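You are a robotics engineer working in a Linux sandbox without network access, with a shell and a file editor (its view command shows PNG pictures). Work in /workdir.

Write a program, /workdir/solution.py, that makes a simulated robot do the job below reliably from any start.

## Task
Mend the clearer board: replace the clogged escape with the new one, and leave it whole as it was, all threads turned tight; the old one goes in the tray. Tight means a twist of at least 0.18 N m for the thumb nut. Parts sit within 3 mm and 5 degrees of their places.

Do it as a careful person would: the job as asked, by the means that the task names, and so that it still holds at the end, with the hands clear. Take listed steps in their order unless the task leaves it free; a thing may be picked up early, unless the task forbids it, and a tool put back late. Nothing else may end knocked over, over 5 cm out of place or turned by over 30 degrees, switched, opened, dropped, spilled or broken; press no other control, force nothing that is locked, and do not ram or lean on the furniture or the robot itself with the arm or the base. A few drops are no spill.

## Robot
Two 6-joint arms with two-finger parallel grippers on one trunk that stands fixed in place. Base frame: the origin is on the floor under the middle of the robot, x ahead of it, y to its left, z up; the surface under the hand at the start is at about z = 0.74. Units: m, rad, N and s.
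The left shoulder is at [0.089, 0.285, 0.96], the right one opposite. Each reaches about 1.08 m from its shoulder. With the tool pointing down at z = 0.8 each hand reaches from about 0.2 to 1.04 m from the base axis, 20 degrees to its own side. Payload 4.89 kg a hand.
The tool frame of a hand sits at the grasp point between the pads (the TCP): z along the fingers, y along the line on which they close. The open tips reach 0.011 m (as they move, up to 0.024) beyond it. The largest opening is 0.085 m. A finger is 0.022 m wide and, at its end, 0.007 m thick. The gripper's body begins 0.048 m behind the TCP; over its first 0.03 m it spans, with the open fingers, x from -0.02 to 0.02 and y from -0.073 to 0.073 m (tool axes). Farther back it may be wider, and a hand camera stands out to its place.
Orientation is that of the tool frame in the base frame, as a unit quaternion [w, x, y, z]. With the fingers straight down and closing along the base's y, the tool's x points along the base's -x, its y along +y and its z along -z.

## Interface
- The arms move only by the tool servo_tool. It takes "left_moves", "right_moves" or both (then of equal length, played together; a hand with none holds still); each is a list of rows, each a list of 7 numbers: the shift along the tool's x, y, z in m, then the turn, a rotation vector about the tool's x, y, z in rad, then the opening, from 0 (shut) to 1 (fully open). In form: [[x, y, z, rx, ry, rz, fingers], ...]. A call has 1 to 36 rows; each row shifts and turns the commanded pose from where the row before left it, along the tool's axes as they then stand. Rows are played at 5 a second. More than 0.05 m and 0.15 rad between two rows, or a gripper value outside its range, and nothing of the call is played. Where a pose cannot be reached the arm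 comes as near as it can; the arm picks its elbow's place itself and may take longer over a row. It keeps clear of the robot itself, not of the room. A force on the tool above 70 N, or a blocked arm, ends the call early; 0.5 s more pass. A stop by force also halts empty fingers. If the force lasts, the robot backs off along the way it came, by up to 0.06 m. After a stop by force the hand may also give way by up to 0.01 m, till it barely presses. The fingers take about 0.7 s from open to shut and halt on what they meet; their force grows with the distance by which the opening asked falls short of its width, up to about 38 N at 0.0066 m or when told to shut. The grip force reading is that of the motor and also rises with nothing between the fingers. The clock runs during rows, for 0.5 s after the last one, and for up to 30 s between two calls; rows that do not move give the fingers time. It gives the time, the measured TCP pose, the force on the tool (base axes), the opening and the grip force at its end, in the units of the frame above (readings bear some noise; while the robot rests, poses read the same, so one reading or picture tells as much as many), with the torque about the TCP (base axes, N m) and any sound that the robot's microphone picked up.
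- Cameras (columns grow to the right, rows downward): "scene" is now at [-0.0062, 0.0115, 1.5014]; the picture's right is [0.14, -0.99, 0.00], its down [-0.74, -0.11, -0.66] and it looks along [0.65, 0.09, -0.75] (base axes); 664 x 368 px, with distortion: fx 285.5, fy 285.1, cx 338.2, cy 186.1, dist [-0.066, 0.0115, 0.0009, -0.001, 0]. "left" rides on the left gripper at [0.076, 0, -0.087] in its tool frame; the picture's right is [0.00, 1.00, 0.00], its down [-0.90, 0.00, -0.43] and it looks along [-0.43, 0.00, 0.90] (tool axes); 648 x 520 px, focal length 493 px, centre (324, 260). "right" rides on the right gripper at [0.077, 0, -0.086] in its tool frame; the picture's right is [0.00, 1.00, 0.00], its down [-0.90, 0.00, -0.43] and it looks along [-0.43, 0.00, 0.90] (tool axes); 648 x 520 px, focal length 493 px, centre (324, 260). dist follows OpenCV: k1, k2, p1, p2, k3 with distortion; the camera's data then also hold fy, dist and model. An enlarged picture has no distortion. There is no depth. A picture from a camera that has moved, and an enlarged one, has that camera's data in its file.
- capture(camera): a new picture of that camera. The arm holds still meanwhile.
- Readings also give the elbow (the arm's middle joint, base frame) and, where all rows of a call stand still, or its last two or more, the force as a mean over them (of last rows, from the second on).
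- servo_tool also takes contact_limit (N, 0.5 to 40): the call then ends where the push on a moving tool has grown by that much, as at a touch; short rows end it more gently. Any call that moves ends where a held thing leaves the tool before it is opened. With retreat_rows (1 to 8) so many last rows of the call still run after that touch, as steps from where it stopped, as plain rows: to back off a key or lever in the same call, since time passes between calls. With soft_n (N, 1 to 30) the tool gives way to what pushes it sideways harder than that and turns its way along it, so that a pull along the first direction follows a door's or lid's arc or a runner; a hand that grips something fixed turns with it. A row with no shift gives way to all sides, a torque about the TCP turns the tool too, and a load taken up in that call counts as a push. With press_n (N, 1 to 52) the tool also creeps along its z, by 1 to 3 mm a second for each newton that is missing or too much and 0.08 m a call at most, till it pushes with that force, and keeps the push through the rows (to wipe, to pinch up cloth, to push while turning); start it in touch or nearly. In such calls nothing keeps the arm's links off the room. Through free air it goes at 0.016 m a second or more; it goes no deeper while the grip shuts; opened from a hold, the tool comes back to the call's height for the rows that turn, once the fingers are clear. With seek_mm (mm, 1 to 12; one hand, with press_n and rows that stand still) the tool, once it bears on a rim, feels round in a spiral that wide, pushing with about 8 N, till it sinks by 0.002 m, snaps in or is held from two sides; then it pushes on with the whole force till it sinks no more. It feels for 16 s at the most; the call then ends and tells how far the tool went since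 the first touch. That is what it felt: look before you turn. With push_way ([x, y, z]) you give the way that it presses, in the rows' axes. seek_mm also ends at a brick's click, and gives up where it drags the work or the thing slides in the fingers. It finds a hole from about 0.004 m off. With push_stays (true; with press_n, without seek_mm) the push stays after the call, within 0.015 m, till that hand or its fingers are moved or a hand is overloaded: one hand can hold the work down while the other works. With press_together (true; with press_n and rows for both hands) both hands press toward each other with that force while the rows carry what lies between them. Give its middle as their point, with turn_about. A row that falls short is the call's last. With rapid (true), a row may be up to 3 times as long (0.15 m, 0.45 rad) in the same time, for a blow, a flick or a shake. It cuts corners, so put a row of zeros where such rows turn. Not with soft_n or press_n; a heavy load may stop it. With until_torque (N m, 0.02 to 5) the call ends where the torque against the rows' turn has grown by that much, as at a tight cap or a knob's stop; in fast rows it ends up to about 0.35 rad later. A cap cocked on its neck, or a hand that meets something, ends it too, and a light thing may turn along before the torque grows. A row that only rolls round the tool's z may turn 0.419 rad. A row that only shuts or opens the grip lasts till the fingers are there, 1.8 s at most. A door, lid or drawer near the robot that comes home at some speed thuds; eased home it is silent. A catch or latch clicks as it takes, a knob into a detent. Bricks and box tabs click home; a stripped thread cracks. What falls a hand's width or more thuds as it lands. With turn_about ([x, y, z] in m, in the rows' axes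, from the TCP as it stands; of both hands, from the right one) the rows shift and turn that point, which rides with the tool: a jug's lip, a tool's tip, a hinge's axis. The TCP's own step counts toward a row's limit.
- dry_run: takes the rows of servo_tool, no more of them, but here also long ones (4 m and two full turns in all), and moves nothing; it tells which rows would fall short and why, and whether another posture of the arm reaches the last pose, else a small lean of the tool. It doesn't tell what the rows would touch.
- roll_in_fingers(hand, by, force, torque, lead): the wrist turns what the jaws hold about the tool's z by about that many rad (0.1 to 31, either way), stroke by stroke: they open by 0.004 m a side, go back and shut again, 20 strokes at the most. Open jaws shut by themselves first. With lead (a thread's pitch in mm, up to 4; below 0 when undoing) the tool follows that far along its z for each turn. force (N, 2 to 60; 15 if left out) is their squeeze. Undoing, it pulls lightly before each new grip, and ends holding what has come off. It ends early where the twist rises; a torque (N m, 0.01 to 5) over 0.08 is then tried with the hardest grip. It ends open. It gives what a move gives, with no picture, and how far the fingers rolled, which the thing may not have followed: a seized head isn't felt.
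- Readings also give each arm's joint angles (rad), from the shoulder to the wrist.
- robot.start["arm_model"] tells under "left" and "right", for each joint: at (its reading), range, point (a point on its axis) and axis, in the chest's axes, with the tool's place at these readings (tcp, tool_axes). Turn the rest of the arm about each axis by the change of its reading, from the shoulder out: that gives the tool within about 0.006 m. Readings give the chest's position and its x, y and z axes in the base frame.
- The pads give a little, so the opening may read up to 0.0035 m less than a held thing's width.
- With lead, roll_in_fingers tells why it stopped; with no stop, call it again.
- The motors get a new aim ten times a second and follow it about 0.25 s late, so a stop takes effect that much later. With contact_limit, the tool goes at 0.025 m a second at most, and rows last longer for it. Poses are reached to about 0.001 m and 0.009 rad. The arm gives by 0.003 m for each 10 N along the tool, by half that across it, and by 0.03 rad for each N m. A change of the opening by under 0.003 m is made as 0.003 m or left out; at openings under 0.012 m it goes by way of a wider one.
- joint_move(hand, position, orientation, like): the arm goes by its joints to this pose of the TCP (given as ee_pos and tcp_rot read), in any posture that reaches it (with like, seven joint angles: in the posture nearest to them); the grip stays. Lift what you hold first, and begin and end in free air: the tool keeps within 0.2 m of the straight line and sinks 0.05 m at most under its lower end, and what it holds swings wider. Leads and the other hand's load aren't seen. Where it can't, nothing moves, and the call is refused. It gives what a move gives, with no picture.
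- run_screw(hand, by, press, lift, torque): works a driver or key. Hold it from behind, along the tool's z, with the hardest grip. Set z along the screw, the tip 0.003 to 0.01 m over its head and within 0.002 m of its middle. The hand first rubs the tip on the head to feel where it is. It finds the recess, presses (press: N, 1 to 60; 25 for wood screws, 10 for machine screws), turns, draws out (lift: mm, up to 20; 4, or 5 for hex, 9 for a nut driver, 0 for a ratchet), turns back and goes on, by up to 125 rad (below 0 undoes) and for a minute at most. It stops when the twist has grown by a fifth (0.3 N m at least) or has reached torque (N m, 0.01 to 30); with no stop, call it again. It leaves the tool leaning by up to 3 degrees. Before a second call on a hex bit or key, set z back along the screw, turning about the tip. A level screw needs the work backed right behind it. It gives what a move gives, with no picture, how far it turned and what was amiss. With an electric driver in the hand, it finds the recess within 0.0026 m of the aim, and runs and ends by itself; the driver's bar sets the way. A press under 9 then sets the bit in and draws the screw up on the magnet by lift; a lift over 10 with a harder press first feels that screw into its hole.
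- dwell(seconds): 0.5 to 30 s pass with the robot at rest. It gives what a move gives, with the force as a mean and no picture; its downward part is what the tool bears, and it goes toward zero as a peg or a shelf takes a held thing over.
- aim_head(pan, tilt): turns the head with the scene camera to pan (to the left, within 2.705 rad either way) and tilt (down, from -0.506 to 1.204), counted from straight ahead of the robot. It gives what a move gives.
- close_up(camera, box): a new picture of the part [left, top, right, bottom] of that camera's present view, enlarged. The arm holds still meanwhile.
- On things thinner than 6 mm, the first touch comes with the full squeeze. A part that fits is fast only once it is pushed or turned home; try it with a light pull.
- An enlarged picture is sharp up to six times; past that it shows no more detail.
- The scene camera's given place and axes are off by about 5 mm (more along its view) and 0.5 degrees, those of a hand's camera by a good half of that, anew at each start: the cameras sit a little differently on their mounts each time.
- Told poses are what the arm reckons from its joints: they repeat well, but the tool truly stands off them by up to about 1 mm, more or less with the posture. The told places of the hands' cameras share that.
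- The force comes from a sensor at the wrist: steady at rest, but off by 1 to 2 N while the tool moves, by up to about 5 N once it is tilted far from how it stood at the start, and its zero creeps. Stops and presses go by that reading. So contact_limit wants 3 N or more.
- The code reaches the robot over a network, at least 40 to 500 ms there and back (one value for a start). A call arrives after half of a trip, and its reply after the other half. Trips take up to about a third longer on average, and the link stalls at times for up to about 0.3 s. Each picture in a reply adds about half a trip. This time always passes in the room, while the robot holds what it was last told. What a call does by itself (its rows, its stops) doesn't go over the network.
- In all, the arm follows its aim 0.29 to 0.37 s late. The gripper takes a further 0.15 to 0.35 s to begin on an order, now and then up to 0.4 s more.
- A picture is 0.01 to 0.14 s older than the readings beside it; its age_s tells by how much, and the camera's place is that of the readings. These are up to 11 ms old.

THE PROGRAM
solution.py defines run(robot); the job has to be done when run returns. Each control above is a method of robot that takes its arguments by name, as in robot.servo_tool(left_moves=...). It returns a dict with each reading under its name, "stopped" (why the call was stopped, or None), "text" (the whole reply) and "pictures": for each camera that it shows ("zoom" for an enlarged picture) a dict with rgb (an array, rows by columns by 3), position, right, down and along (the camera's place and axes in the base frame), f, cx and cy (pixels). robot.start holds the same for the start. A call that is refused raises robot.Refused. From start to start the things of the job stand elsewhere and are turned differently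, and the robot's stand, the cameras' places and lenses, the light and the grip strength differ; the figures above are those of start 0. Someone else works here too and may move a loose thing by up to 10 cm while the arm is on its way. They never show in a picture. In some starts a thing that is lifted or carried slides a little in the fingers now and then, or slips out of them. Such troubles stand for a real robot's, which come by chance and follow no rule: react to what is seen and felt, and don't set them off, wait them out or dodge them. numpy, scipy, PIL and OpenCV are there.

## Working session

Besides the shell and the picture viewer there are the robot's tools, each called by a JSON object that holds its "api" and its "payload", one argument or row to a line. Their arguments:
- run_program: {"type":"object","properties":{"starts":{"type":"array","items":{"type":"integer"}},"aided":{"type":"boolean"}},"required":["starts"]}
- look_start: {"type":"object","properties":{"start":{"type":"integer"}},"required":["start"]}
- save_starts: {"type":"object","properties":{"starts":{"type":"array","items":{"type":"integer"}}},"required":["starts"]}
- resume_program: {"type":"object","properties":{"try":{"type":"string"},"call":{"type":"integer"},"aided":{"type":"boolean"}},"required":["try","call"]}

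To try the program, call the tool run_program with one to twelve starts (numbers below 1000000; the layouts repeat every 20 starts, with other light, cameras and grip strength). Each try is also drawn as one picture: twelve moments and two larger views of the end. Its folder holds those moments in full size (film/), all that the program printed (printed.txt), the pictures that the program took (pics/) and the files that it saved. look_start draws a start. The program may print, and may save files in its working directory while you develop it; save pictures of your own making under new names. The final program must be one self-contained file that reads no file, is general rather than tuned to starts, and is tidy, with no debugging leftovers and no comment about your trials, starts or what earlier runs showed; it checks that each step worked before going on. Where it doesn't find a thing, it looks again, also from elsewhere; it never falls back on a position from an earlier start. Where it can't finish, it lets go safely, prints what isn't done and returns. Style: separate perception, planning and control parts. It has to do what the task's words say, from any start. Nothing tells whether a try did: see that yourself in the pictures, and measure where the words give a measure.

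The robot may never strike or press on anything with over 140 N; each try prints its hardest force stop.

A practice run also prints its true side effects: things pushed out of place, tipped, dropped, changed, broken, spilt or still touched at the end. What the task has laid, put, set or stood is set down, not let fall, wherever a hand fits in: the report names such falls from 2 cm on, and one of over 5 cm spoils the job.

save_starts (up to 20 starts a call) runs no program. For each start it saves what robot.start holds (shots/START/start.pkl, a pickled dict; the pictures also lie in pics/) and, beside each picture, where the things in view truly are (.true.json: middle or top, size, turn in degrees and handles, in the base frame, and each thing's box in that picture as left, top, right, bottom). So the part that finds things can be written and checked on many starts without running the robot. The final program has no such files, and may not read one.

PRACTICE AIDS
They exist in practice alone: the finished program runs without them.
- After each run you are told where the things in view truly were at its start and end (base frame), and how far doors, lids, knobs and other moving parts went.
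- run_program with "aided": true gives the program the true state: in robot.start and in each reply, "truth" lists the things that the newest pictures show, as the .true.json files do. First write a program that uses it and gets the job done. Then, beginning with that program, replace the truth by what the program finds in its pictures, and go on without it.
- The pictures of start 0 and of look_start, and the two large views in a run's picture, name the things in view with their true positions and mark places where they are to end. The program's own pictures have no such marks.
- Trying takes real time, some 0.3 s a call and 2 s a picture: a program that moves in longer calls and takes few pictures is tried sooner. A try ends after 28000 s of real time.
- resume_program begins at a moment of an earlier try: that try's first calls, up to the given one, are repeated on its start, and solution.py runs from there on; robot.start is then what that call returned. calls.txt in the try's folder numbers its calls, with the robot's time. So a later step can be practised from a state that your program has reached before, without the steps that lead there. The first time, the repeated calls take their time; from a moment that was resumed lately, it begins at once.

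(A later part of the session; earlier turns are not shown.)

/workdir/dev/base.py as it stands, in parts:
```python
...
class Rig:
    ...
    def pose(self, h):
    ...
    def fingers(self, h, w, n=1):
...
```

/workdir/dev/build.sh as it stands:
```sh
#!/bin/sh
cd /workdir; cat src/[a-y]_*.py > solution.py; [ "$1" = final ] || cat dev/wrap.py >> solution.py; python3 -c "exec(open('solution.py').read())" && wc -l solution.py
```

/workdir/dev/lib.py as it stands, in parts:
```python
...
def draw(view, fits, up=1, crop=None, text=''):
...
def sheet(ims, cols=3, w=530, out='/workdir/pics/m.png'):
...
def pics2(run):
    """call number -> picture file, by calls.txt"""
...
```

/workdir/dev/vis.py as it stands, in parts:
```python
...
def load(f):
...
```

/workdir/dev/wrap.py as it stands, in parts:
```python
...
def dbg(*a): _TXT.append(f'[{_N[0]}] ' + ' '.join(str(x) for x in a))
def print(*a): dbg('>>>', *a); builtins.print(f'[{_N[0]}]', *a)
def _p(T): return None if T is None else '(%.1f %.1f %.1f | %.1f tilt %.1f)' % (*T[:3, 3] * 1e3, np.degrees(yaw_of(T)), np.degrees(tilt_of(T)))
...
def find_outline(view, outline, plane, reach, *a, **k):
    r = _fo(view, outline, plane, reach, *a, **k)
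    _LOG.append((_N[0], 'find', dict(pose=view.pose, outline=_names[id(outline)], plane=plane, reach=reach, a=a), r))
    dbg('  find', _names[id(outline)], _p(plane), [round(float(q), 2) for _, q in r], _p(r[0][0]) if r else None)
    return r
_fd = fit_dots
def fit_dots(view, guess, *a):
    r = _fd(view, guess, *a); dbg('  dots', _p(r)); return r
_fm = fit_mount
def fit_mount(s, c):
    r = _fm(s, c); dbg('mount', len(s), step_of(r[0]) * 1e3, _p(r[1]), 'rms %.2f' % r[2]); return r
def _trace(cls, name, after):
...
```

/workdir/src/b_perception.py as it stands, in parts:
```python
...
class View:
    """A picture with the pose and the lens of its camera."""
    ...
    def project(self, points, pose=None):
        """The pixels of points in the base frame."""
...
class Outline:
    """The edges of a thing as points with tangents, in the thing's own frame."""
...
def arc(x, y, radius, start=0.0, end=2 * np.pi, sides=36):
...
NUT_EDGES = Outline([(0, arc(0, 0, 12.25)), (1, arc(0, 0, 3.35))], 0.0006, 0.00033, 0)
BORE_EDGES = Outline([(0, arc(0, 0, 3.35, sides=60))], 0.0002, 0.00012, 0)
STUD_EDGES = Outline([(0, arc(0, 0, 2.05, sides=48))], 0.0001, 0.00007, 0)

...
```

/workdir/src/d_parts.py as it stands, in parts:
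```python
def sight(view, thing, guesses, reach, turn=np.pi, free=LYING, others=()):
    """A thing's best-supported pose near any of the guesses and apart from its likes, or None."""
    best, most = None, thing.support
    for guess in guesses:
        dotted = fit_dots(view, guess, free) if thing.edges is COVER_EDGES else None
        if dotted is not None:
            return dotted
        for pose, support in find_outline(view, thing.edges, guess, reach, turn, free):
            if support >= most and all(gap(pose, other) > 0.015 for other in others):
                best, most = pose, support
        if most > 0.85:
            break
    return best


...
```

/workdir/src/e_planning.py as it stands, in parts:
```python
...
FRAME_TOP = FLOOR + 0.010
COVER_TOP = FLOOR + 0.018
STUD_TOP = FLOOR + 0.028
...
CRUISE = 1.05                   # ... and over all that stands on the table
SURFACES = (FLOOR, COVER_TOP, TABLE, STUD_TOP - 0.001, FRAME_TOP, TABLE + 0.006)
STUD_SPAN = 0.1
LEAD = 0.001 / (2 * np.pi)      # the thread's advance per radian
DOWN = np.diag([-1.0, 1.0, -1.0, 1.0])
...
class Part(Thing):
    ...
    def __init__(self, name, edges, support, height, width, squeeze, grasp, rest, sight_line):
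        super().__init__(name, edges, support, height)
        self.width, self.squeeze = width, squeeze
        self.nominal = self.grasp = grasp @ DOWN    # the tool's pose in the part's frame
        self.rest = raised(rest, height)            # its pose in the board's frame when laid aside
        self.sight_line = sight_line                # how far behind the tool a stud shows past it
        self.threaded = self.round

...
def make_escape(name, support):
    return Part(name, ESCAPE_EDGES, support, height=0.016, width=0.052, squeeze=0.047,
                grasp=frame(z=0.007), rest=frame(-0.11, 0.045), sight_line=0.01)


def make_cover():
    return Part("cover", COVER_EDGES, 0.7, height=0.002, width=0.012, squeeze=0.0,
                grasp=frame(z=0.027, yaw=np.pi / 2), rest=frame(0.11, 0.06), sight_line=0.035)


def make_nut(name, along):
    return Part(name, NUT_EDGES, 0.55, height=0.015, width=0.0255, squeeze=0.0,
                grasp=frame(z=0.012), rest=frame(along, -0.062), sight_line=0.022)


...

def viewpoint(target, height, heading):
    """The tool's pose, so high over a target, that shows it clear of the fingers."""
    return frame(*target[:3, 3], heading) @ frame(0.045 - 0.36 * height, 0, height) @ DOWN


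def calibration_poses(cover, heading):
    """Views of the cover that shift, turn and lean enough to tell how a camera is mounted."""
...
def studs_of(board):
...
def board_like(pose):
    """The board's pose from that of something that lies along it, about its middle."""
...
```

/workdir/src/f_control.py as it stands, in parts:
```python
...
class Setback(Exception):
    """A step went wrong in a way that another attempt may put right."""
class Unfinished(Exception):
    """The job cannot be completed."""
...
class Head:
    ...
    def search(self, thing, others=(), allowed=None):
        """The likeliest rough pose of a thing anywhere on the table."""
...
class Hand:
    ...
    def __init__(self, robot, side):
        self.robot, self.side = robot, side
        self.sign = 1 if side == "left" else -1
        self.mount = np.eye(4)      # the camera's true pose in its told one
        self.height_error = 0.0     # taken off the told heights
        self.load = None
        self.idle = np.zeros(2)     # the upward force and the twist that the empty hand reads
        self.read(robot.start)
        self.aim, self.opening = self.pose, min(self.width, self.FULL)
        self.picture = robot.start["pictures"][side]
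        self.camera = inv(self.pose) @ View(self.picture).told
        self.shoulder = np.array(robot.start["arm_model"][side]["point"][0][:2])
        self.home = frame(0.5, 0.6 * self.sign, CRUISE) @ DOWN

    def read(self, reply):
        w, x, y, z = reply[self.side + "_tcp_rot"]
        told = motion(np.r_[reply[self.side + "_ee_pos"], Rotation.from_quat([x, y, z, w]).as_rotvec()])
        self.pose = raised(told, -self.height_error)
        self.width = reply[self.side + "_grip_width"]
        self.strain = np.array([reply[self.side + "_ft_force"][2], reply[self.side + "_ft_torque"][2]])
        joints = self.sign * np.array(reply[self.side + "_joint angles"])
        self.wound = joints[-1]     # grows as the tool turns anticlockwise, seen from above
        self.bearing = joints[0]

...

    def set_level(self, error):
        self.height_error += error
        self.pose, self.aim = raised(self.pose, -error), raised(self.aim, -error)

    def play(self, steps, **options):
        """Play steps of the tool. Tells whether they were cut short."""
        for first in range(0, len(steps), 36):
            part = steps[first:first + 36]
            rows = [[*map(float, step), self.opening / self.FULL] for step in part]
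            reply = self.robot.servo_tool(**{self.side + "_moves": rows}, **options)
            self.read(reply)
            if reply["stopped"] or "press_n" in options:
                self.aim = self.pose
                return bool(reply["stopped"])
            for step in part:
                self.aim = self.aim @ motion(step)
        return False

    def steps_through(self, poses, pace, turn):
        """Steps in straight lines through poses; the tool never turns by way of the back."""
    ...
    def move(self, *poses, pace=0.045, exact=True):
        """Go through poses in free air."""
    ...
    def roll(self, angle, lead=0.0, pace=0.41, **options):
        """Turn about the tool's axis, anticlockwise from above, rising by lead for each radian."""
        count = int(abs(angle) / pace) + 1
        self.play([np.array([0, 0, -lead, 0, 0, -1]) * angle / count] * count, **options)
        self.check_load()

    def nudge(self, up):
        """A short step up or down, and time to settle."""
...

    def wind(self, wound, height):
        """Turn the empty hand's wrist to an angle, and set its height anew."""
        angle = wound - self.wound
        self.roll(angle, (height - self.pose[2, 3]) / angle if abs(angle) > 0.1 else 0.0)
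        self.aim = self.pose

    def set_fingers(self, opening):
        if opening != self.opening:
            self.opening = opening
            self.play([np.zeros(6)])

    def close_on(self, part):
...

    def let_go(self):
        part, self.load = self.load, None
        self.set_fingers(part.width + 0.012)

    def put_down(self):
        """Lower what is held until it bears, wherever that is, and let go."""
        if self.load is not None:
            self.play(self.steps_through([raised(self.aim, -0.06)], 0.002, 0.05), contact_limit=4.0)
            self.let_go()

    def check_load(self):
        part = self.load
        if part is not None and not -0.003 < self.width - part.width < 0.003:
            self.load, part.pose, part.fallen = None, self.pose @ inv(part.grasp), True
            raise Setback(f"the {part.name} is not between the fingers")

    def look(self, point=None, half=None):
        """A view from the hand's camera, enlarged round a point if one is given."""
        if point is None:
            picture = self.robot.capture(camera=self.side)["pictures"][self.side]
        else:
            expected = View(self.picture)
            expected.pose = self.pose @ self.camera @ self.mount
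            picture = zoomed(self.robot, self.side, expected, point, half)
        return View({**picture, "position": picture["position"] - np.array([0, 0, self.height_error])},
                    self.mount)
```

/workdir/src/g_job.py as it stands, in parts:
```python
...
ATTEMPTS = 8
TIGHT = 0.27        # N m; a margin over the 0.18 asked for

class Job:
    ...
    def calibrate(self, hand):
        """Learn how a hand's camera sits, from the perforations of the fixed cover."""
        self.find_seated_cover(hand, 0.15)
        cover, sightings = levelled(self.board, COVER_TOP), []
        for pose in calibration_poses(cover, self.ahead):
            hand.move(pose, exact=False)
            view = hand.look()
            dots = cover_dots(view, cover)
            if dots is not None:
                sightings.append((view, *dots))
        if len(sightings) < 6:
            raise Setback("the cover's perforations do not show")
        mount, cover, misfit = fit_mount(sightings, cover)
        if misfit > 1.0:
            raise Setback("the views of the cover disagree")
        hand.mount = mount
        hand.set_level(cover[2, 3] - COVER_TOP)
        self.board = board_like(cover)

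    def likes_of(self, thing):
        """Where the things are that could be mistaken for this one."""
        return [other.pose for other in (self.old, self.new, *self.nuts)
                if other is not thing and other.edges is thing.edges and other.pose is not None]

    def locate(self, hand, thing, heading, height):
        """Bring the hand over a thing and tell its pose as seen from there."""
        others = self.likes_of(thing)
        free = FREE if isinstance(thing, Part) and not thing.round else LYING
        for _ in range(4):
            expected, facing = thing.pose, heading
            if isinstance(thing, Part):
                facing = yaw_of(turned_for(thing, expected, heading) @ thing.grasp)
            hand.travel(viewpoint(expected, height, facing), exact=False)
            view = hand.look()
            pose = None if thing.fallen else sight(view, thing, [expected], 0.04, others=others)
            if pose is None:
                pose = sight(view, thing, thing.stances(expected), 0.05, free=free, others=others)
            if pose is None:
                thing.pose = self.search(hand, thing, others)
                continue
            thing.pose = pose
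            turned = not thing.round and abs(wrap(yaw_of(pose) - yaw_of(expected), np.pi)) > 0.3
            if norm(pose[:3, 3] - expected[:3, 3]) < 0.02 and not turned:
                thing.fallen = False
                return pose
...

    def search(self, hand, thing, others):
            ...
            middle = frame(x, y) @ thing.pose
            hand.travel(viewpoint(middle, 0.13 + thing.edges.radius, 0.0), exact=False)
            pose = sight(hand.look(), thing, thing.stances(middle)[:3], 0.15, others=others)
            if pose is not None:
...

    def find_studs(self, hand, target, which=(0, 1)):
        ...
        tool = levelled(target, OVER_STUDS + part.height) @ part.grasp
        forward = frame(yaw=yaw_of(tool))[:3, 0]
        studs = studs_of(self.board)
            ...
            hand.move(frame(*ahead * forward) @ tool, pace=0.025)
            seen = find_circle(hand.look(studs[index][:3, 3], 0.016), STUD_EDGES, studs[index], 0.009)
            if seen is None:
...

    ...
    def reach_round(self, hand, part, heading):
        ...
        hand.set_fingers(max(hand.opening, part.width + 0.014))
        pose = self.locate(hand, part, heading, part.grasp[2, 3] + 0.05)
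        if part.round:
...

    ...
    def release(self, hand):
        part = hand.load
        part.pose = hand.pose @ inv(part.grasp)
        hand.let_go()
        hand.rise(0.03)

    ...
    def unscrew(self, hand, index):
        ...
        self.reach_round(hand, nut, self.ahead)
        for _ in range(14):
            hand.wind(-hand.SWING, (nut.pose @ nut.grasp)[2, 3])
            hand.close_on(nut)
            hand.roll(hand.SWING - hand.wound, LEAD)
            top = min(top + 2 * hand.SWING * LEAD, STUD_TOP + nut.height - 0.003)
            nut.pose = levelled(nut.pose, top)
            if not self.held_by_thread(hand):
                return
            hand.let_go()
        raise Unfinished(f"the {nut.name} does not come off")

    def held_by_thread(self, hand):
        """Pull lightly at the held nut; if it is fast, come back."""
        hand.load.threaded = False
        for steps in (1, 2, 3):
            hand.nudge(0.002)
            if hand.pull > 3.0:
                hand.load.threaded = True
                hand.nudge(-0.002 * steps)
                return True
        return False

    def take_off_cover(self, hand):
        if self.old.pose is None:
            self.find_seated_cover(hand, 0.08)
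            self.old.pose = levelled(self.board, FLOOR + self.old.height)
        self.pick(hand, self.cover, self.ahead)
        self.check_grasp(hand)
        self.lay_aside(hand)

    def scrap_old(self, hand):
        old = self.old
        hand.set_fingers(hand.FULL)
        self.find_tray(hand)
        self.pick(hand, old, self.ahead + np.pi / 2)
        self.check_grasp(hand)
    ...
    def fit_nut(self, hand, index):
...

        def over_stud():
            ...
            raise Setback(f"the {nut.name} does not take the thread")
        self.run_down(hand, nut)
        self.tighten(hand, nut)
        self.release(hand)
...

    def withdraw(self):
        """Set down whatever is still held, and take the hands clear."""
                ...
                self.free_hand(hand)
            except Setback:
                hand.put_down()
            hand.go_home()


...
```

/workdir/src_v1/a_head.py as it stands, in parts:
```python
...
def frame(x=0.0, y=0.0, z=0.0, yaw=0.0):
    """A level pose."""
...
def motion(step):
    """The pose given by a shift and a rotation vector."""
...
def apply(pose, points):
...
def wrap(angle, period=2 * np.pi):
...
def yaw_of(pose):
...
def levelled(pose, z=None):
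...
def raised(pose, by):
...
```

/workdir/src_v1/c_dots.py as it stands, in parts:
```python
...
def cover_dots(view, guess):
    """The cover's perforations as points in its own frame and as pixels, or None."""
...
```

View /workdir/pics/m.png

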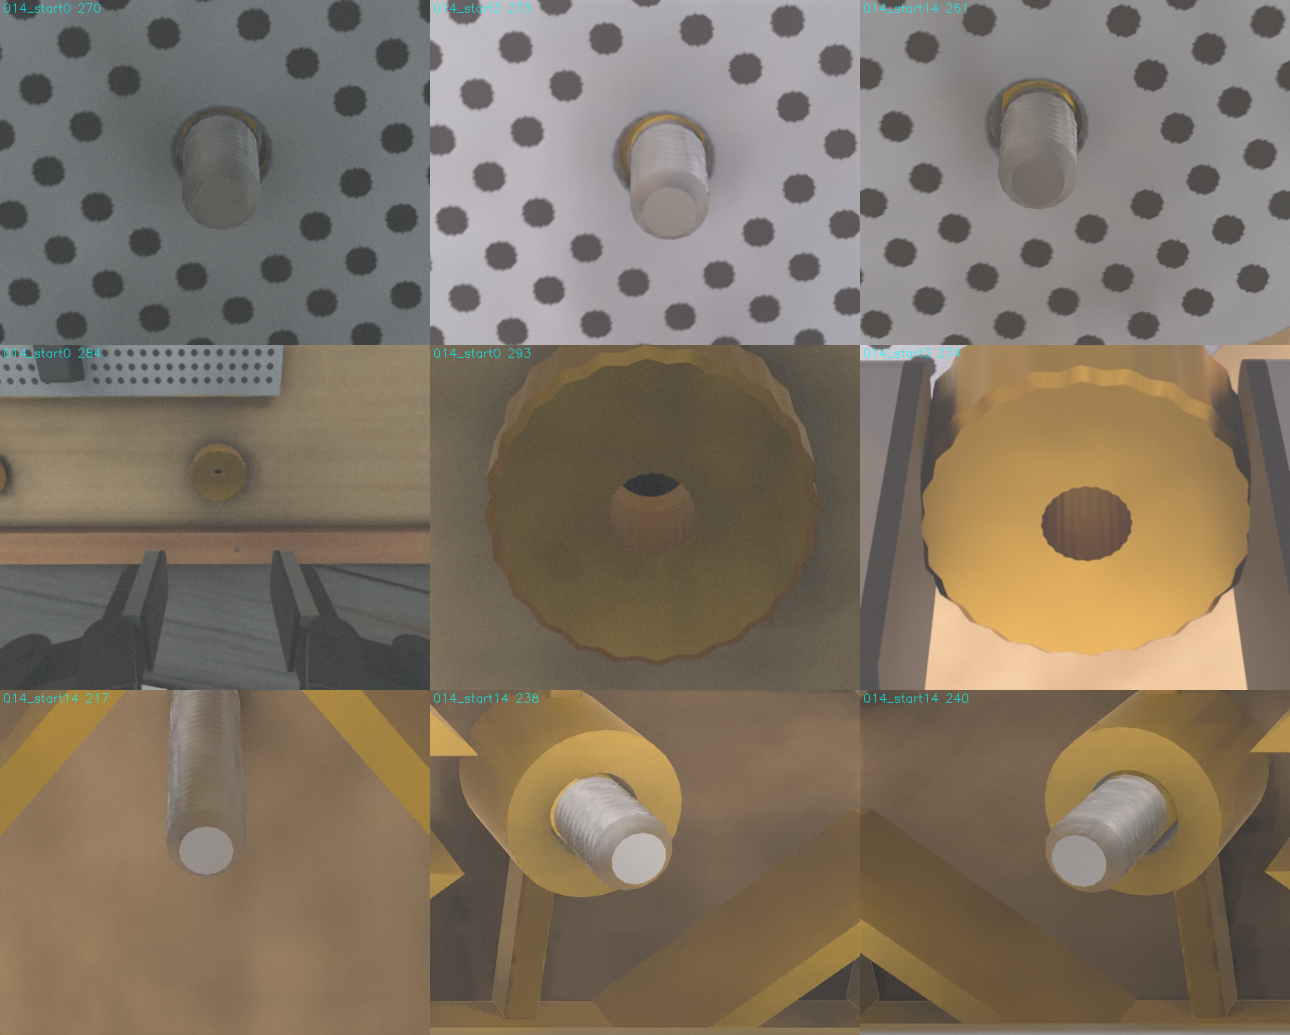

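```bash
cd /workdir && cat >> dev/lib.py <<'EOF'
import re
def from_dbg(run, outline):
    """(n, view, plane, logged line) reconstructed from dbg.txt (left hand only)"""
    F=pics2(run); mount=np.eye(4); err=0
    for l in open(f'/workdir/runs/{run}/dbg.txt'):
        n=int(l[1:l.index(']')]) if l[0]=='[' else 0
        m=re.search(r'\] mount \d+ \[(.*?)\] \(\S+ \S+ (\S+)',l)
        if m: mount=motion(np.array(m[1].split(),float)/1e3); err=float(m[2])/1e3-COVER_TOP
        m=re.search(r'find '+outline+r' \((\S+) (\S+) (\S+) \| (\S+)',l)
        if m:
            p=load(F[n]); p['position']=np.array(p['position'])-[0,0,err]
            yield n,View(p,mount),frame(*[float(m[i])/1e3 for i in (1,2,3)],np.radians(float(m[4]))),l
EOF
cat > dev/t7.py <<'EOF'
exec(open('/workdir/dev/lib.py').read())
def stud_outline(view, tip, r1=2.05, r2=2.95, h=0.95, slack=0.0001):
    eye = 1000 * apply(inv(tip), view.pose[:3, 3])
    away = np.arctan2(-eye[1], -eye[0])
    rim = arc(0, 0, r2, away - np.pi / 2, away + np.pi / 2, 18)
    def seen(points, depth):
        return eye[:2] + (points - eye[:2]) * eye[2] / (eye[2] + depth)
    sides = [(1, [seen(end, h), seen(end, 8)]) for end in rim[[0, -1]]]
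    return Outline([(0, arc(0, 0, r1, sides=32)), (1, seen(rim, h))] + sides, 0.00015, slack, 0)
ims=[]
for run in ('014_start0','014_start3','014_start14'):
    for k,(n,v,plane,l) in enumerate(from_dbg(run,'STUD_EDGES')):
        if k in (0,2,4):
            o=stud_outline(v,plane); r=find_outline(v,o,plane,0.009)
            im=draw(v,[(o,r[0][0])],2,text=f'{run} {n}'); c=((v.project(r[0][0][:3,3]))*2).astype(int)
            ims.append(im[max(0,c[1]-260):c[1]+160,max(0,c[0]-210):c[0]+210])
            print(run,n,[round(float(s),2) for _,s in r],r[0][0][:2,3]*1e3,l.split(')')[1][:26],l.split('] (')[-1][:12])
sheet(ims,3,400)
EOF
python3 dev/t7.py
```

```text
014_start0 226 [0.44, 0.44, 0.44, 0.29] [661.9218 185.0202]  [0.94, 0.94, 0.94, 0.33]  661.9 184.8 
014_start0 247 [0.64, 0.44, 0.44, 0.44] [662.074 184.833]  [0.9, 0.88, 0.4, 0.35] (6 662.1 184.9 
014_start0 270 [0.25, 0.22, 0.22, 0.16] [664.7827 183.0165]  [0.42, 0.33, 0.33, 0.31]  666.3 181.7 
014_start3 229 [0.63, 0.63, 0.63, 0.28] [427.2447 100.9752]  [0.92, 0.92, 0.92, 0.9] ( 427.2 100.9 
014_start3 250 [0.44, 0.44, 0.44, 0.41] [427.2112 100.6869]  [0.9, 0.9, 0.9, 0.88] (42 427.3 100.8 
014_start3 273 [0.47, 0.47, 0.32, 0.29] [427.3703 100.5595]  [0.75, 0.71, 0.44, 0.42]  427.2 100.7 
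014_start14 217 [0.34, 0.34, 0.34, 0.34] [769.4391 178.541 ]  [0.77, 0.77, 0.77, 0.77]  769.5 178.3 
014_start14 238 [0.47, 0.47, 0.47, 0.44] [769.2578 177.6362]  [0.92, 0.92, 0.92, 0.42]  769.4 177.7 
014_start14 261 [0.56, 0.53, 0.53, 0.29] [770.0321 177.9434]  [0.62, 0.58, 0.54, 0.42]  769.9 178.0 
```

View /workdir/pics/m.png

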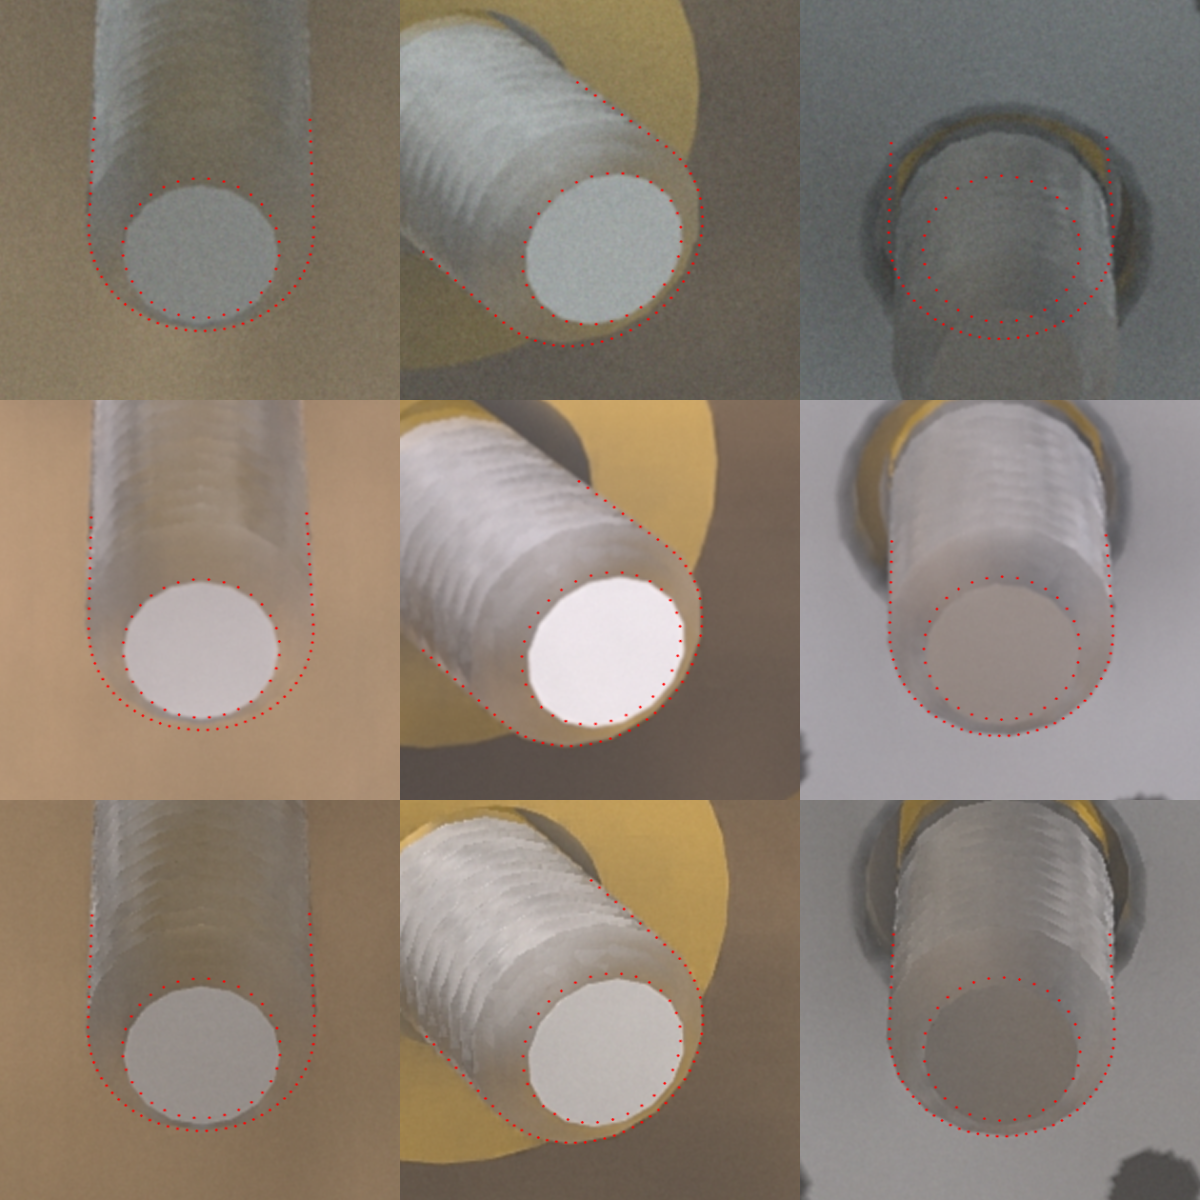

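```bash
cd /workdir && cat > dev/ed.py <<'EOF'
def sub(path, old, new, count=1):
    path='/workdir/'+path; s=open(path).read(); assert old in s, (path, old); open(path,'w').write(s.replace(old,new,count))
def between(path, start, end, new):
    path='/workdir/'+path; s=open(path).read(); a=s.index(start); b=s.index(end,a) if end else len(s); open(path,'w').write(s[:a]+new+s[b:])
B,C,D,E,F,G='src/b_perception.py','src/c_dots.py','src/d_parts.py','src/e_planning.py','src/f_control.py','src/g_job.py'
EOF
python3 - <<'EOF'
exec(open('/workdir/dev/ed.py').read())
sub(B,"arc(0, 0, 3.35, sides=60))], 0.0002, 0.00012, 0)","arc(0, 0, 3.35, sides=60))], 0.0002, 0.00016, 0)")
sub(B,"arc(0, 0, 2.05, sides=48))], 0.0001, 0.00007, 0)","arc(0, 0, 2.0, sides=48))], 0.00012, 0.0001, 0)")
sub(C,'''def fit_mount(''','''def fit_offset(tools, views):
    """The fixed shift in the base frame between a camera's told places and its tool's."""
    rows = np.concatenate([np.c_[np.eye(3), view.told[:3, :3]] for view in views])
    gaps = np.concatenate([(view.told - tool)[:3, 3] for tool, view in zip(tools, views)])
    return np.linalg.lstsq(rows, gaps, rcond=None)[0][:3]


def fit_mount(''')
sub(D,"if most > 0.85:","if most > thing.support + 0.15:")
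sub(E,'''def viewpoint(target, height, heading):
    """The tool's pose, so high over a target, that shows it clear of the fingers."""
    return frame(*target[:3, 3], heading) @ frame(0.045 - 0.36 * height, 0, height) @ DOWN
''','''def viewpoint(thing, target, height, heading):
    """The tool's pose that shows a target clear of the fingers; from aside for a nut, which mirrors them."""
    return frame(*target[:3, 3], heading) @ frame(0.045 - 0.36 * height, 0.05 * thing.round, height) @ DOWN
''')
sub(E,"self.sight_line = sight_line                # how far behind the tool a stud shows past it","self.sight_line = sight_line                # how far ahead and aside it is held to show a stud")
sub(E,"sight_line=0.01)","sight_line=(0.01, 0))")
sub(E,"sight_line=0.035)","sight_line=(0.035, 0))")
sub(E,"sight_line=0.022)","sight_line=(0.03, 0.045))")
sub(E,"STUD_SPAN = 0.1\n","THREAD_START = STUD_TOP - 0.004\nSTUD_SPAN = 0.1\n")
sub(E,"STUD_TOP - 0.001, FRAME_TOP","STUD_TOP - 0.003, FRAME_TOP")
sub(F,'''        self.height_error = 0.0     # taken off the told heights
''','''        self.level = np.zeros(3)    # added to the camera's told places
        self.offset = np.zeros(3)   # added to the tool's told places
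''')
sub(F,"self.pose = raised(told, -self.height_error)","self.pose = frame(*self.offset) @ told")
between(F,"    def set_level(self, error):","    def play(",'''    def adjust(self, mount, offset, rise):
        """Take on a calibration, so that the tool's and the camera's places agree with each other and the table."""
        shift = frame(*offset + [0, 0, rise])
        self.mount = mount
        self.level[2] += rise
        self.offset += shift[:3, 3]
        self.pose, self.aim = shift @ self.pose, shift @ self.aim

''')
between(F,"        return View({**picture,",None,'''        return View({**picture, "position": picture["position"] + self.level}, self.mount)


''')
sub(F,'''        self.play([np.array([0, 0, -lead, 0, 0, -1]) * angle / count] * count, **options)
        self.check_load()
''','''        stopped = self.play([np.array([0, 0, -lead, 0, 0, -1]) * angle / count] * count, **options)
        self.check_load()
        return stopped
''')
between(F,"    def wind(self","    def set_fingers",'''    def wind(self, wound, height):
        """Turn the empty hand's wrist to an angle, and set its height anew."""
        angle = wound - self.wound
        count = int(abs(angle) / 0.41) + 1
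        self.play([np.array([0, 0, self.pose[2, 3] - height, 0, 0, -angle]) / count] * count)
        self.aim = self.pose

''')
between(F,"    def let_go(self)","    def look(",'''    def let_go(self):
        part, self.load = self.load, None
        self.set_fingers(min(max(part.width, self.width) + 0.012, self.FULL))

    def put_down(self):
        """Lower what is held until it bears, wherever that is, and let go."""
        if self.width > self.opening + 0.002:
            self.play(self.steps_through([raised(self.aim, -0.06)], 0.002, 0.05), contact_limit=4.0)
        self.let_go()

    def check_load(self):
        part = self.load
        if part is not None and abs(self.width - part.width) > 0.003:
            if not part.threaded:
                part.pose, part.fallen = self.pose @ inv(part.grasp), True
            self.put_down()
            raise Setback(f"the {part.name} is not between the fingers as it should be")

''')
sub(G,"TIGHT = 0.27 ","TIGHT = 0.26 ")
between(G,"        cover, sightings = levelled","    def likes_of",'''        cover, tools, views = levelled(self.board, COVER_TOP), [], []
        for pose in calibration_poses(cover, self.ahead):
            hand.move(pose, exact=False)
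            tools.append(hand.pose)
            views.append(hand.look())
        sightings = [(view, *dots) for view in views if (dots := cover_dots(view, cover)) is not None]
        if len(sightings) < 6:
            raise Setback("the cover's perforations do not show")
        mount, cover, misfit = fit_mount(sightings, cover)
        if misfit > 1.0:
            raise Setback("the views of the cover disagree")
        hand.adjust(mount, fit_offset(tools, views), COVER_TOP - cover[2, 3])
        self.board = board_like(cover)

''')
sub(G,"viewpoint(expected, height, facing)","viewpoint(thing, expected, height, facing)")
sub(G,"viewpoint(middle, 0.13","viewpoint(thing, middle, 0.13")
between(G,"        forward = frame(yaw=yaw_of(tool))","            seen = find_circle",'''        axes = frame(yaw=yaw_of(tool))[:3, :2]
        studs = studs_of(self.board)
        for index in which:
            ahead = (studs[index] - tool)[:3, 3] @ axes[:, 0]
            hand.move(frame(*axes @ np.add(part.sight_line, [ahead, 0])) @ tool, pace=0.025)
''')
sub(G,"pose = self.locate(hand, part, heading, part.grasp[2, 3] + 0.05)","pose = self.locate(hand, part, heading, 0.08)")
sub(G,'''        part.pose = hand.pose @ inv(part.grasp)
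        hand.let_go()''','''        if not part.threaded:
            part.pose = hand.pose @ inv(part.grasp)
        hand.let_go()''')
between(G,"        for _ in range(14):\n            hand.wind","    def take_off_cover",'''        for _ in range(14):
            self.regrip(hand, nut, -hand.SWING)
            self.turn_nut(hand, 2 * hand.SWING)
            if not self.held_by_thread(hand):
                return
        raise Unfinished(f"the {nut.name} does not come off")

    def regrip(self, hand, nut, wound):
        """Take a fresh hold of a nut on its thread, with the wrist at that angle."""
        if hand.load is not None:
            hand.let_go()
        hand.wind(wound, (nut.pose @ nut.nominal)[2, 3])
        hand.close_on(nut)
        nut.grasp = nut.nominal

    def turn_nut(self, hand, angle, **options):
        """Turn the held nut along its thread. Tells whether that was cut short."""
        nut, before = hand.load, hand.wound
        stopped = hand.roll(angle, LEAD, **options)
        underside = nut.pose[2, 3] - nut.height + LEAD * (hand.wound - before)
        nut.pose = levelled(nut.pose, np.clip(underside, COVER_TOP, THREAD_START) + nut.height)
        return stopped

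    def held_by_thread(self, hand):
        """Pull lightly at the held nut; if it is fast, come back."""
        hand.load.threaded = False
        for steps in (1, 2, 3):
            hand.nudge(0.002)
            if hand.pull > 3.0:
                hand.load.threaded = True
                hand.nudge(-0.002 * steps)
                return True
        return False

''')
between(G,"        self.run_down(hand, nut)\n","    def withdraw",'''        nut.pose = levelled(over_stud(), THREAD_START + nut.height - 0.001)
        self.run_down(hand, nut)
        self.release(hand)

    def run_down(self, hand, nut):
        """Turn a started nut, stroke by stroke, until it bears on the cover and is tight."""
        self.regrip(hand, nut, hand.SWING)
        for _ in range(16):
            stopped = self.turn_nut(hand, -hand.SWING - hand.wound, pace=0.3, until_torque=0.1)
            self.regrip(hand, nut, hand.SWING)
            if stopped and self.tighten(hand):
                if nut.pose[2, 3] > COVER_TOP + nut.height + 0.0015:
                    raise Setback(f"the {nut.name} jams on its thread")
                return
        raise Setback(f"the {nut.name} does not get tight")

    def tighten(self, hand):
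        """Turn on in small steps for as long as the twist grows. Tells whether the nut got tight."""
        twists = []
        while len(twists) < 8 or max(twists[-4:]) > max(twists[:-4]) + 0.015:
            self.turn_nut(hand, -0.06)
            twists.append(hand.twist)
            if min(twists[-2:]) > TIGHT - 0.02 and hand.twist > TIGHT:
                return True
        return np.median(twists[-5:]) > TIGHT - 0.04

''')
sub(G,'''            except Setback:
                hand.put_down()
''','''            except Setback:
                if hand.load is not None:
                    hand.put_down()
''')
W='dev/wrap.py'
sub(W,"    dbg('  find',","    if not _IN[0]: dbg('  find',")
sub(W,"_fd = fit_dots\n","""_IN = [0]; _si = sight
def sight(view, thing, guesses, *a, **k):
    _IN[0] = 1; n = len(_LOG); r = _si(view, thing, guesses, *a, **k); _IN[0] = 0
    dbg('  sight', thing.name, _p(guesses[0]), '->', _p(r), [round(float(e[3][0][1]), 2) if e[3] else None for e in _LOG[n:]]); return r
_fo2 = fit_offset
def fit_offset(*a):
    r = _fo2(*a); dbg('offset', r * 1e3); return r
_fd = fit_dots
""")
sub(W,"r = _fd(view, guess, *a); dbg('  dots', _p(r)); return r","return _fd(view, guess, *a)")
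sub(W,"dbg('mount',","dbg('MOUNT',")
sub('dev/lib.py',"mount \\d+","(?:mount|MOUNT) \\d+")
EOF
dev/build.sh
```

```text
1227 solution.py
```

{"api": "run_program", "payload": {
  "starts": [0,3,14,1,2,4],
  "aided": true
}}

```text
start 0: the program ran to its end; ended at 833 s after 366 calls; force stops 0; side effects: none; picture: runs/015_start0/film.png
truly, at the start (base frame, m): clearer board middle [0.672, 0.137, 0.761], turned -74.0 degrees; new escape middle [0.768, 0.486, 0.748], turned 28.0 degrees; perforated cover middle [0.672, 0.137, 0.778], turned -74.0 degrees; thumb nut middle [0.659, 0.185, 0.78], turned -74.0 degrees; thumb nut middle [0.685, 0.089, 0.78], turned -74.0 degrees; clogged escape middle [0.672, 0.137, 0.762], turned -74.0 degrees; tray top [0.83, -0.271, 0.744], turned -110.0 degrees; tray middle [0.83, -0.271, 0.756], turned -110.0 degrees
truly, at the end (base frame, m): clearer board middle [0.672, 0.136, 0.761], turned -74.0 degrees; new escape middle [0.672, 0.137, 0.762], turned -75.0 degrees; perforated cover middle [0.672, 0.136, 0.778], turned -74.0 degrees; thumb nut middle [0.658, 0.185, 0.78], turned 30.0 degrees; thumb nut middle [0.685, 0.088, 0.78], turned 29.0 degrees; clogged escape middle [0.831, -0.272, 0.752], turned 160.0 degrees; tray top [0.83, -0.271, 0.744], turned -110.0 degrees; separator middle [0.725, -0.761, 0.792], turned 0.0 degrees; separator middle [0.725, -0.796, 0.792], turned 0.0 degrees; separator middle [0.725, -0.829, 0.792], turned 0.0 degrees
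[19] gauging the right hand's camera
[37] gauging the left hand's camera
[56] undoing the left nut
[113] undoing the right nut
[170] taking off the cover
[186] putting the clogged escape in the tray
[210] fitting the new escape
[234] fitting the cover
[255] tightening the left nut
[311] tightening the right nut

start 3: the program ran to its end; ended at 732 s after 384 calls; force stops 0; side effects: none; picture: runs/015_start3/film.png
truly, at the start (base frame, m): clearer board middle [0.422, 0.051, 0.761], turned -90.0 degrees; new escape middle [0.59, 0.446, 0.748], turned -25.0 degrees; perforated cover middle [0.422, 0.051, 0.778], turned -90.0 degrees; thumb nut middle [0.422, 0.101, 0.78], turned -90.0 degrees; thumb nut middle [0.422, 0.001, 0.78], turned -90.0 degrees; clogged escape middle [0.422, 0.051, 0.762], turned -90.0 degrees; tray top [0.606, -0.273, 0.744], turned -98.0 degrees; tray middle [0.606, -0.273, 0.756], turned -98.0 degrees; leaflet middle [0.843, 0.062, 0.873], turned -77.0 degrees; clay plant pot middle [0.9, -0.39, 0.81], turned -98.0 degrees
truly, at the end (base frame, m): clearer board middle [0.42, 0.053, 0.761], turned -93.0 degrees; new escape middle [0.42, 0.053, 0.762], turned -93.0 degrees; perforated cover middle [0.421, 0.053, 0.778], turned -93.0 degrees; thumb nut middle [0.423, 0.103, 0.78], turned 7.0 degrees; thumb nut middle [0.417, 0.003, 0.78], turned 11.0 degrees; clogged escape middle [0.606, -0.274, 0.752], turned 172.0 degrees; tray top [0.606, -0.273, 0.744], turned -98.0 degrees; separator middle [0.525, -0.761, 0.792], turned 0.0 degrees; separator middle [0.525, -0.796, 0.792], turned 0.0 degrees; separator middle [0.525, -0.829, 0.792], turned 0.0 degrees
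[33] gauging the right hand's camera
[51] gauging the left hand's camera
[70] undoing the left nut
[127] undoing the right nut
[184] taking off the cover
[200] putting the clogged escape in the tray
[226] fitting the new escape
[250] fitting the cover
[271] tightening the left nut
[329] tightening the right nut

start 14: the program ran to its end; ended at 744 s after 357 calls; force stops 0; side effects: none; picture: runs/015_start14/film.png
truly, at the start (base frame, m): clearer board middle [0.763, 0.132, 0.761], turned -98.0 degrees; new escape middle [0.662, 0.443, 0.748], turned -12.0 degrees; perforated cover middle [0.763, 0.132, 0.778], turned -98.0 degrees; thumb nut middle [0.77, 0.182, 0.78], turned -98.0 degrees; thumb nut middle [0.756, 0.083, 0.78], turned -98.0 degrees; clogged escape middle [0.763, 0.132, 0.762], turned -98.0 degrees; tray top [0.671, -0.233, 0.744], turned -84.0 degrees; tray middle [0.671, -0.233, 0.756], turned -84.0 degrees
truly, at the end (base frame, m): clearer board middle [0.763, 0.132, 0.761], turned -98.0 degrees; new escape middle [0.763, 0.133, 0.762], turned -98.0 degrees; perforated cover middle [0.763, 0.133, 0.778], turned -98.0 degrees; thumb nut middle [0.769, 0.182, 0.78], turned 6.0 degrees; thumb nut middle [0.756, 0.083, 0.78], turned -1.0 degrees; clogged escape middle [0.671, -0.235, 0.752], turned -174.0 degrees; tray top [0.671, -0.233, 0.744], turned -84.0 degrees; separator middle [0.725, -0.711, 0.792], turned 0.0 degrees; separator middle [0.725, -0.746, 0.792], turned 0.0 degrees; separator middle [0.725, -0.779, 0.792], turned 0.0 degrees; comb section middle [0.569, -0.892, 0.794], turned -92.0 degrees; comb section middle [0.651, -0.892, 0.794], turned -87.0 degrees
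[11] gauging the right hand's camera
[29] gauging the left hand's camera
[48] undoing the left nut
[105] undoing the right nut
[162] taking off the cover
[178] putting the clogged escape in the tray
[202] fitting the new escape
[226] fitting the cover
[247] tightening the left nut
[301] tightening the right nut

start 1: the program ran to its end; ended at 738 s after 354 calls; force stops 0; side effects: none; picture: runs/015_start1/film.png
truly, at the start (base frame, m): clearer board middle [0.588, -0.074, 0.761], turned -83.0 degrees; new escape middle [0.666, 0.347, 0.748], turned 171.0 degrees; perforated cover middle [0.588, -0.074, 0.778], turned -83.0 degrees; thumb nut middle [0.581, -0.025, 0.78], turned -83.0 degrees; thumb nut middle [0.594, -0.124, 0.78], turned -83.0 degrees; clogged escape middle [0.588, -0.074, 0.762], turned -83.0 degrees; tray top [0.544, -0.436, 0.744], turned -96.0 degrees; tray middle [0.544, -0.436, 0.756], turned -96.0 degrees; leaflet middle [0.9, -0.186, 0.873], turned -83.0 degrees; clay plant pot middle [0.95, -0.54, 0.81], turned -98.0 degrees
truly, at the end (base frame, m): clearer board middle [0.59, -0.076, 0.761], turned -83.0 degrees; new escape middle [0.59, -0.076, 0.762], turned 97.0 degrees; perforated cover middle [0.59, -0.076, 0.778], turned -83.0 degrees; thumb nut middle [0.584, -0.027, 0.78], turned 20.0 degrees; thumb nut middle [0.596, -0.126, 0.78], turned 11.0 degrees; clogged escape middle [0.544, -0.437, 0.752], turned 174.0 degrees; tray top [0.544, -0.436, 0.744], turned -96.0 degrees; tray middle [0.544, -0.436, 0.756], turned -96.0 degrees; separator middle [0.575, -0.911, 0.792], turned 0.0 degrees
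[11] gauging the right hand's camera
[29] gauging the left hand's camera
[48] undoing the left nut
[105] undoing the right nut
[162] taking off the cover
[178] putting the clogged escape in the tray
[202] fitting the new escape
[226] fitting the cover
[247] tightening the left nut
[299] tightening the right nut

start 2: the program ran to its end; ended at 765 s after 385 calls; force stops 0; side effects: none; picture: runs/015_start2/film.png
truly, at the start (base frame, m): clearer board middle [0.734, -0.036, 0.761], turned -93.0 degrees; new escape middle [0.69, 0.297, 0.748], turned 155.0 degrees; perforated cover middle [0.734, -0.036, 0.778], turned -93.0 degrees; thumb nut middle [0.737, 0.014, 0.78], turned -93.0 degrees; thumb nut middle [0.731, -0.086, 0.78], turned -93.0 degrees; clogged escape middle [0.734, -0.036, 0.762], turned -93.0 degrees; tray top [0.69, -0.4, 0.744], turned -69.0 degrees; tray middle [0.69, -0.4, 0.756], turned -69.0 degrees
truly, at the end (base frame, m): clearer board middle [0.734, -0.037, 0.761], turned -93.0 degrees; new escape middle [0.735, -0.037, 0.762], turned 87.0 degrees; perforated cover middle [0.734, -0.037, 0.778], turned -93.0 degrees; thumb nut middle [0.737, 0.013, 0.78], turned -6.0 degrees; thumb nut middle [0.731, -0.087, 0.78], turned 8.0 degrees; clogged escape middle [0.691, -0.4, 0.752], turned -158.0 degrees; tray top [0.69, -0.4, 0.744], turned -69.0 degrees; tray middle [0.69, -0.4, 0.756], turned -69.0 degrees; separator middle [0.725, -0.861, 0.792], turned 0.0 degrees
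[11] gauging the right hand's camera
[29] gauging the left hand's camera
[48] undoing the left nut
[105] undoing the right nut
[162] taking off the cover
[178] putting the clogged escape in the tray
[202] fitting the new escape
[226] fitting the cover
[247] tightening the left nut
[262] Setback: the left nut has slid in the fingers
[327] tightening the right nut

start 4: the program ran to its end; ended at 777 s after 394 calls; force stops 0; side effects: none; picture: runs/015_start4/film.png
truly, at the start (base frame, m): clearer board middle [0.624, 0.041, 0.761], turned -86.0 degrees; new escape middle [0.681, 0.405, 0.748], turned 8.0 degrees; perforated cover middle [0.624, 0.041, 0.778], turned -86.0 degrees; thumb nut middle [0.62, 0.091, 0.78], turned -86.0 degrees; thumb nut middle [0.627, -0.009, 0.78], turned -86.0 degrees; clogged escape middle [0.624, 0.041, 0.762], turned -86.0 degrees; tray top [0.526, -0.325, 0.744], turned -104.0 degrees; tray middle [0.526, -0.325, 0.756], turned -104.0 degrees
truly, at the end (base frame, m): clearer board middle [0.623, 0.039, 0.761], turned -87.0 degrees; new escape middle [0.623, 0.04, 0.762], turned -87.0 degrees; perforated cover middle [0.623, 0.039, 0.778], turned -87.0 degrees; thumb nut middle [0.62, 0.089, 0.78], turned 19.0 degrees; thumb nut middle [0.626, -0.011, 0.78], turned -32.0 degrees; clogged escape middle [0.526, -0.325, 0.752], turned 166.0 degrees; tray top [0.526, -0.325, 0.744], turned -104.0 degrees; separator middle [0.625, -0.811, 0.792], turned 0.0 degrees; separator middle [0.625, -0.846, 0.792], turned 0.0 degrees; separator middle [0.625, -0.879, 0.792], turned 0.0 degrees; tray middle [0.526, -0.325, 0.756], turned -104.0 degrees
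[19] gauging the right hand's camera
[37] gauging the left hand's camera
[56] undoing the left nut
[113] undoing the right nut
[170] taking off the cover
[186] putting the clogged escape in the tray
[204] Setback: the tray's floor was not felt
[239] fitting the new escape
[263] fitting the cover
[284] tightening the left nut
[340] tightening the right nut
```

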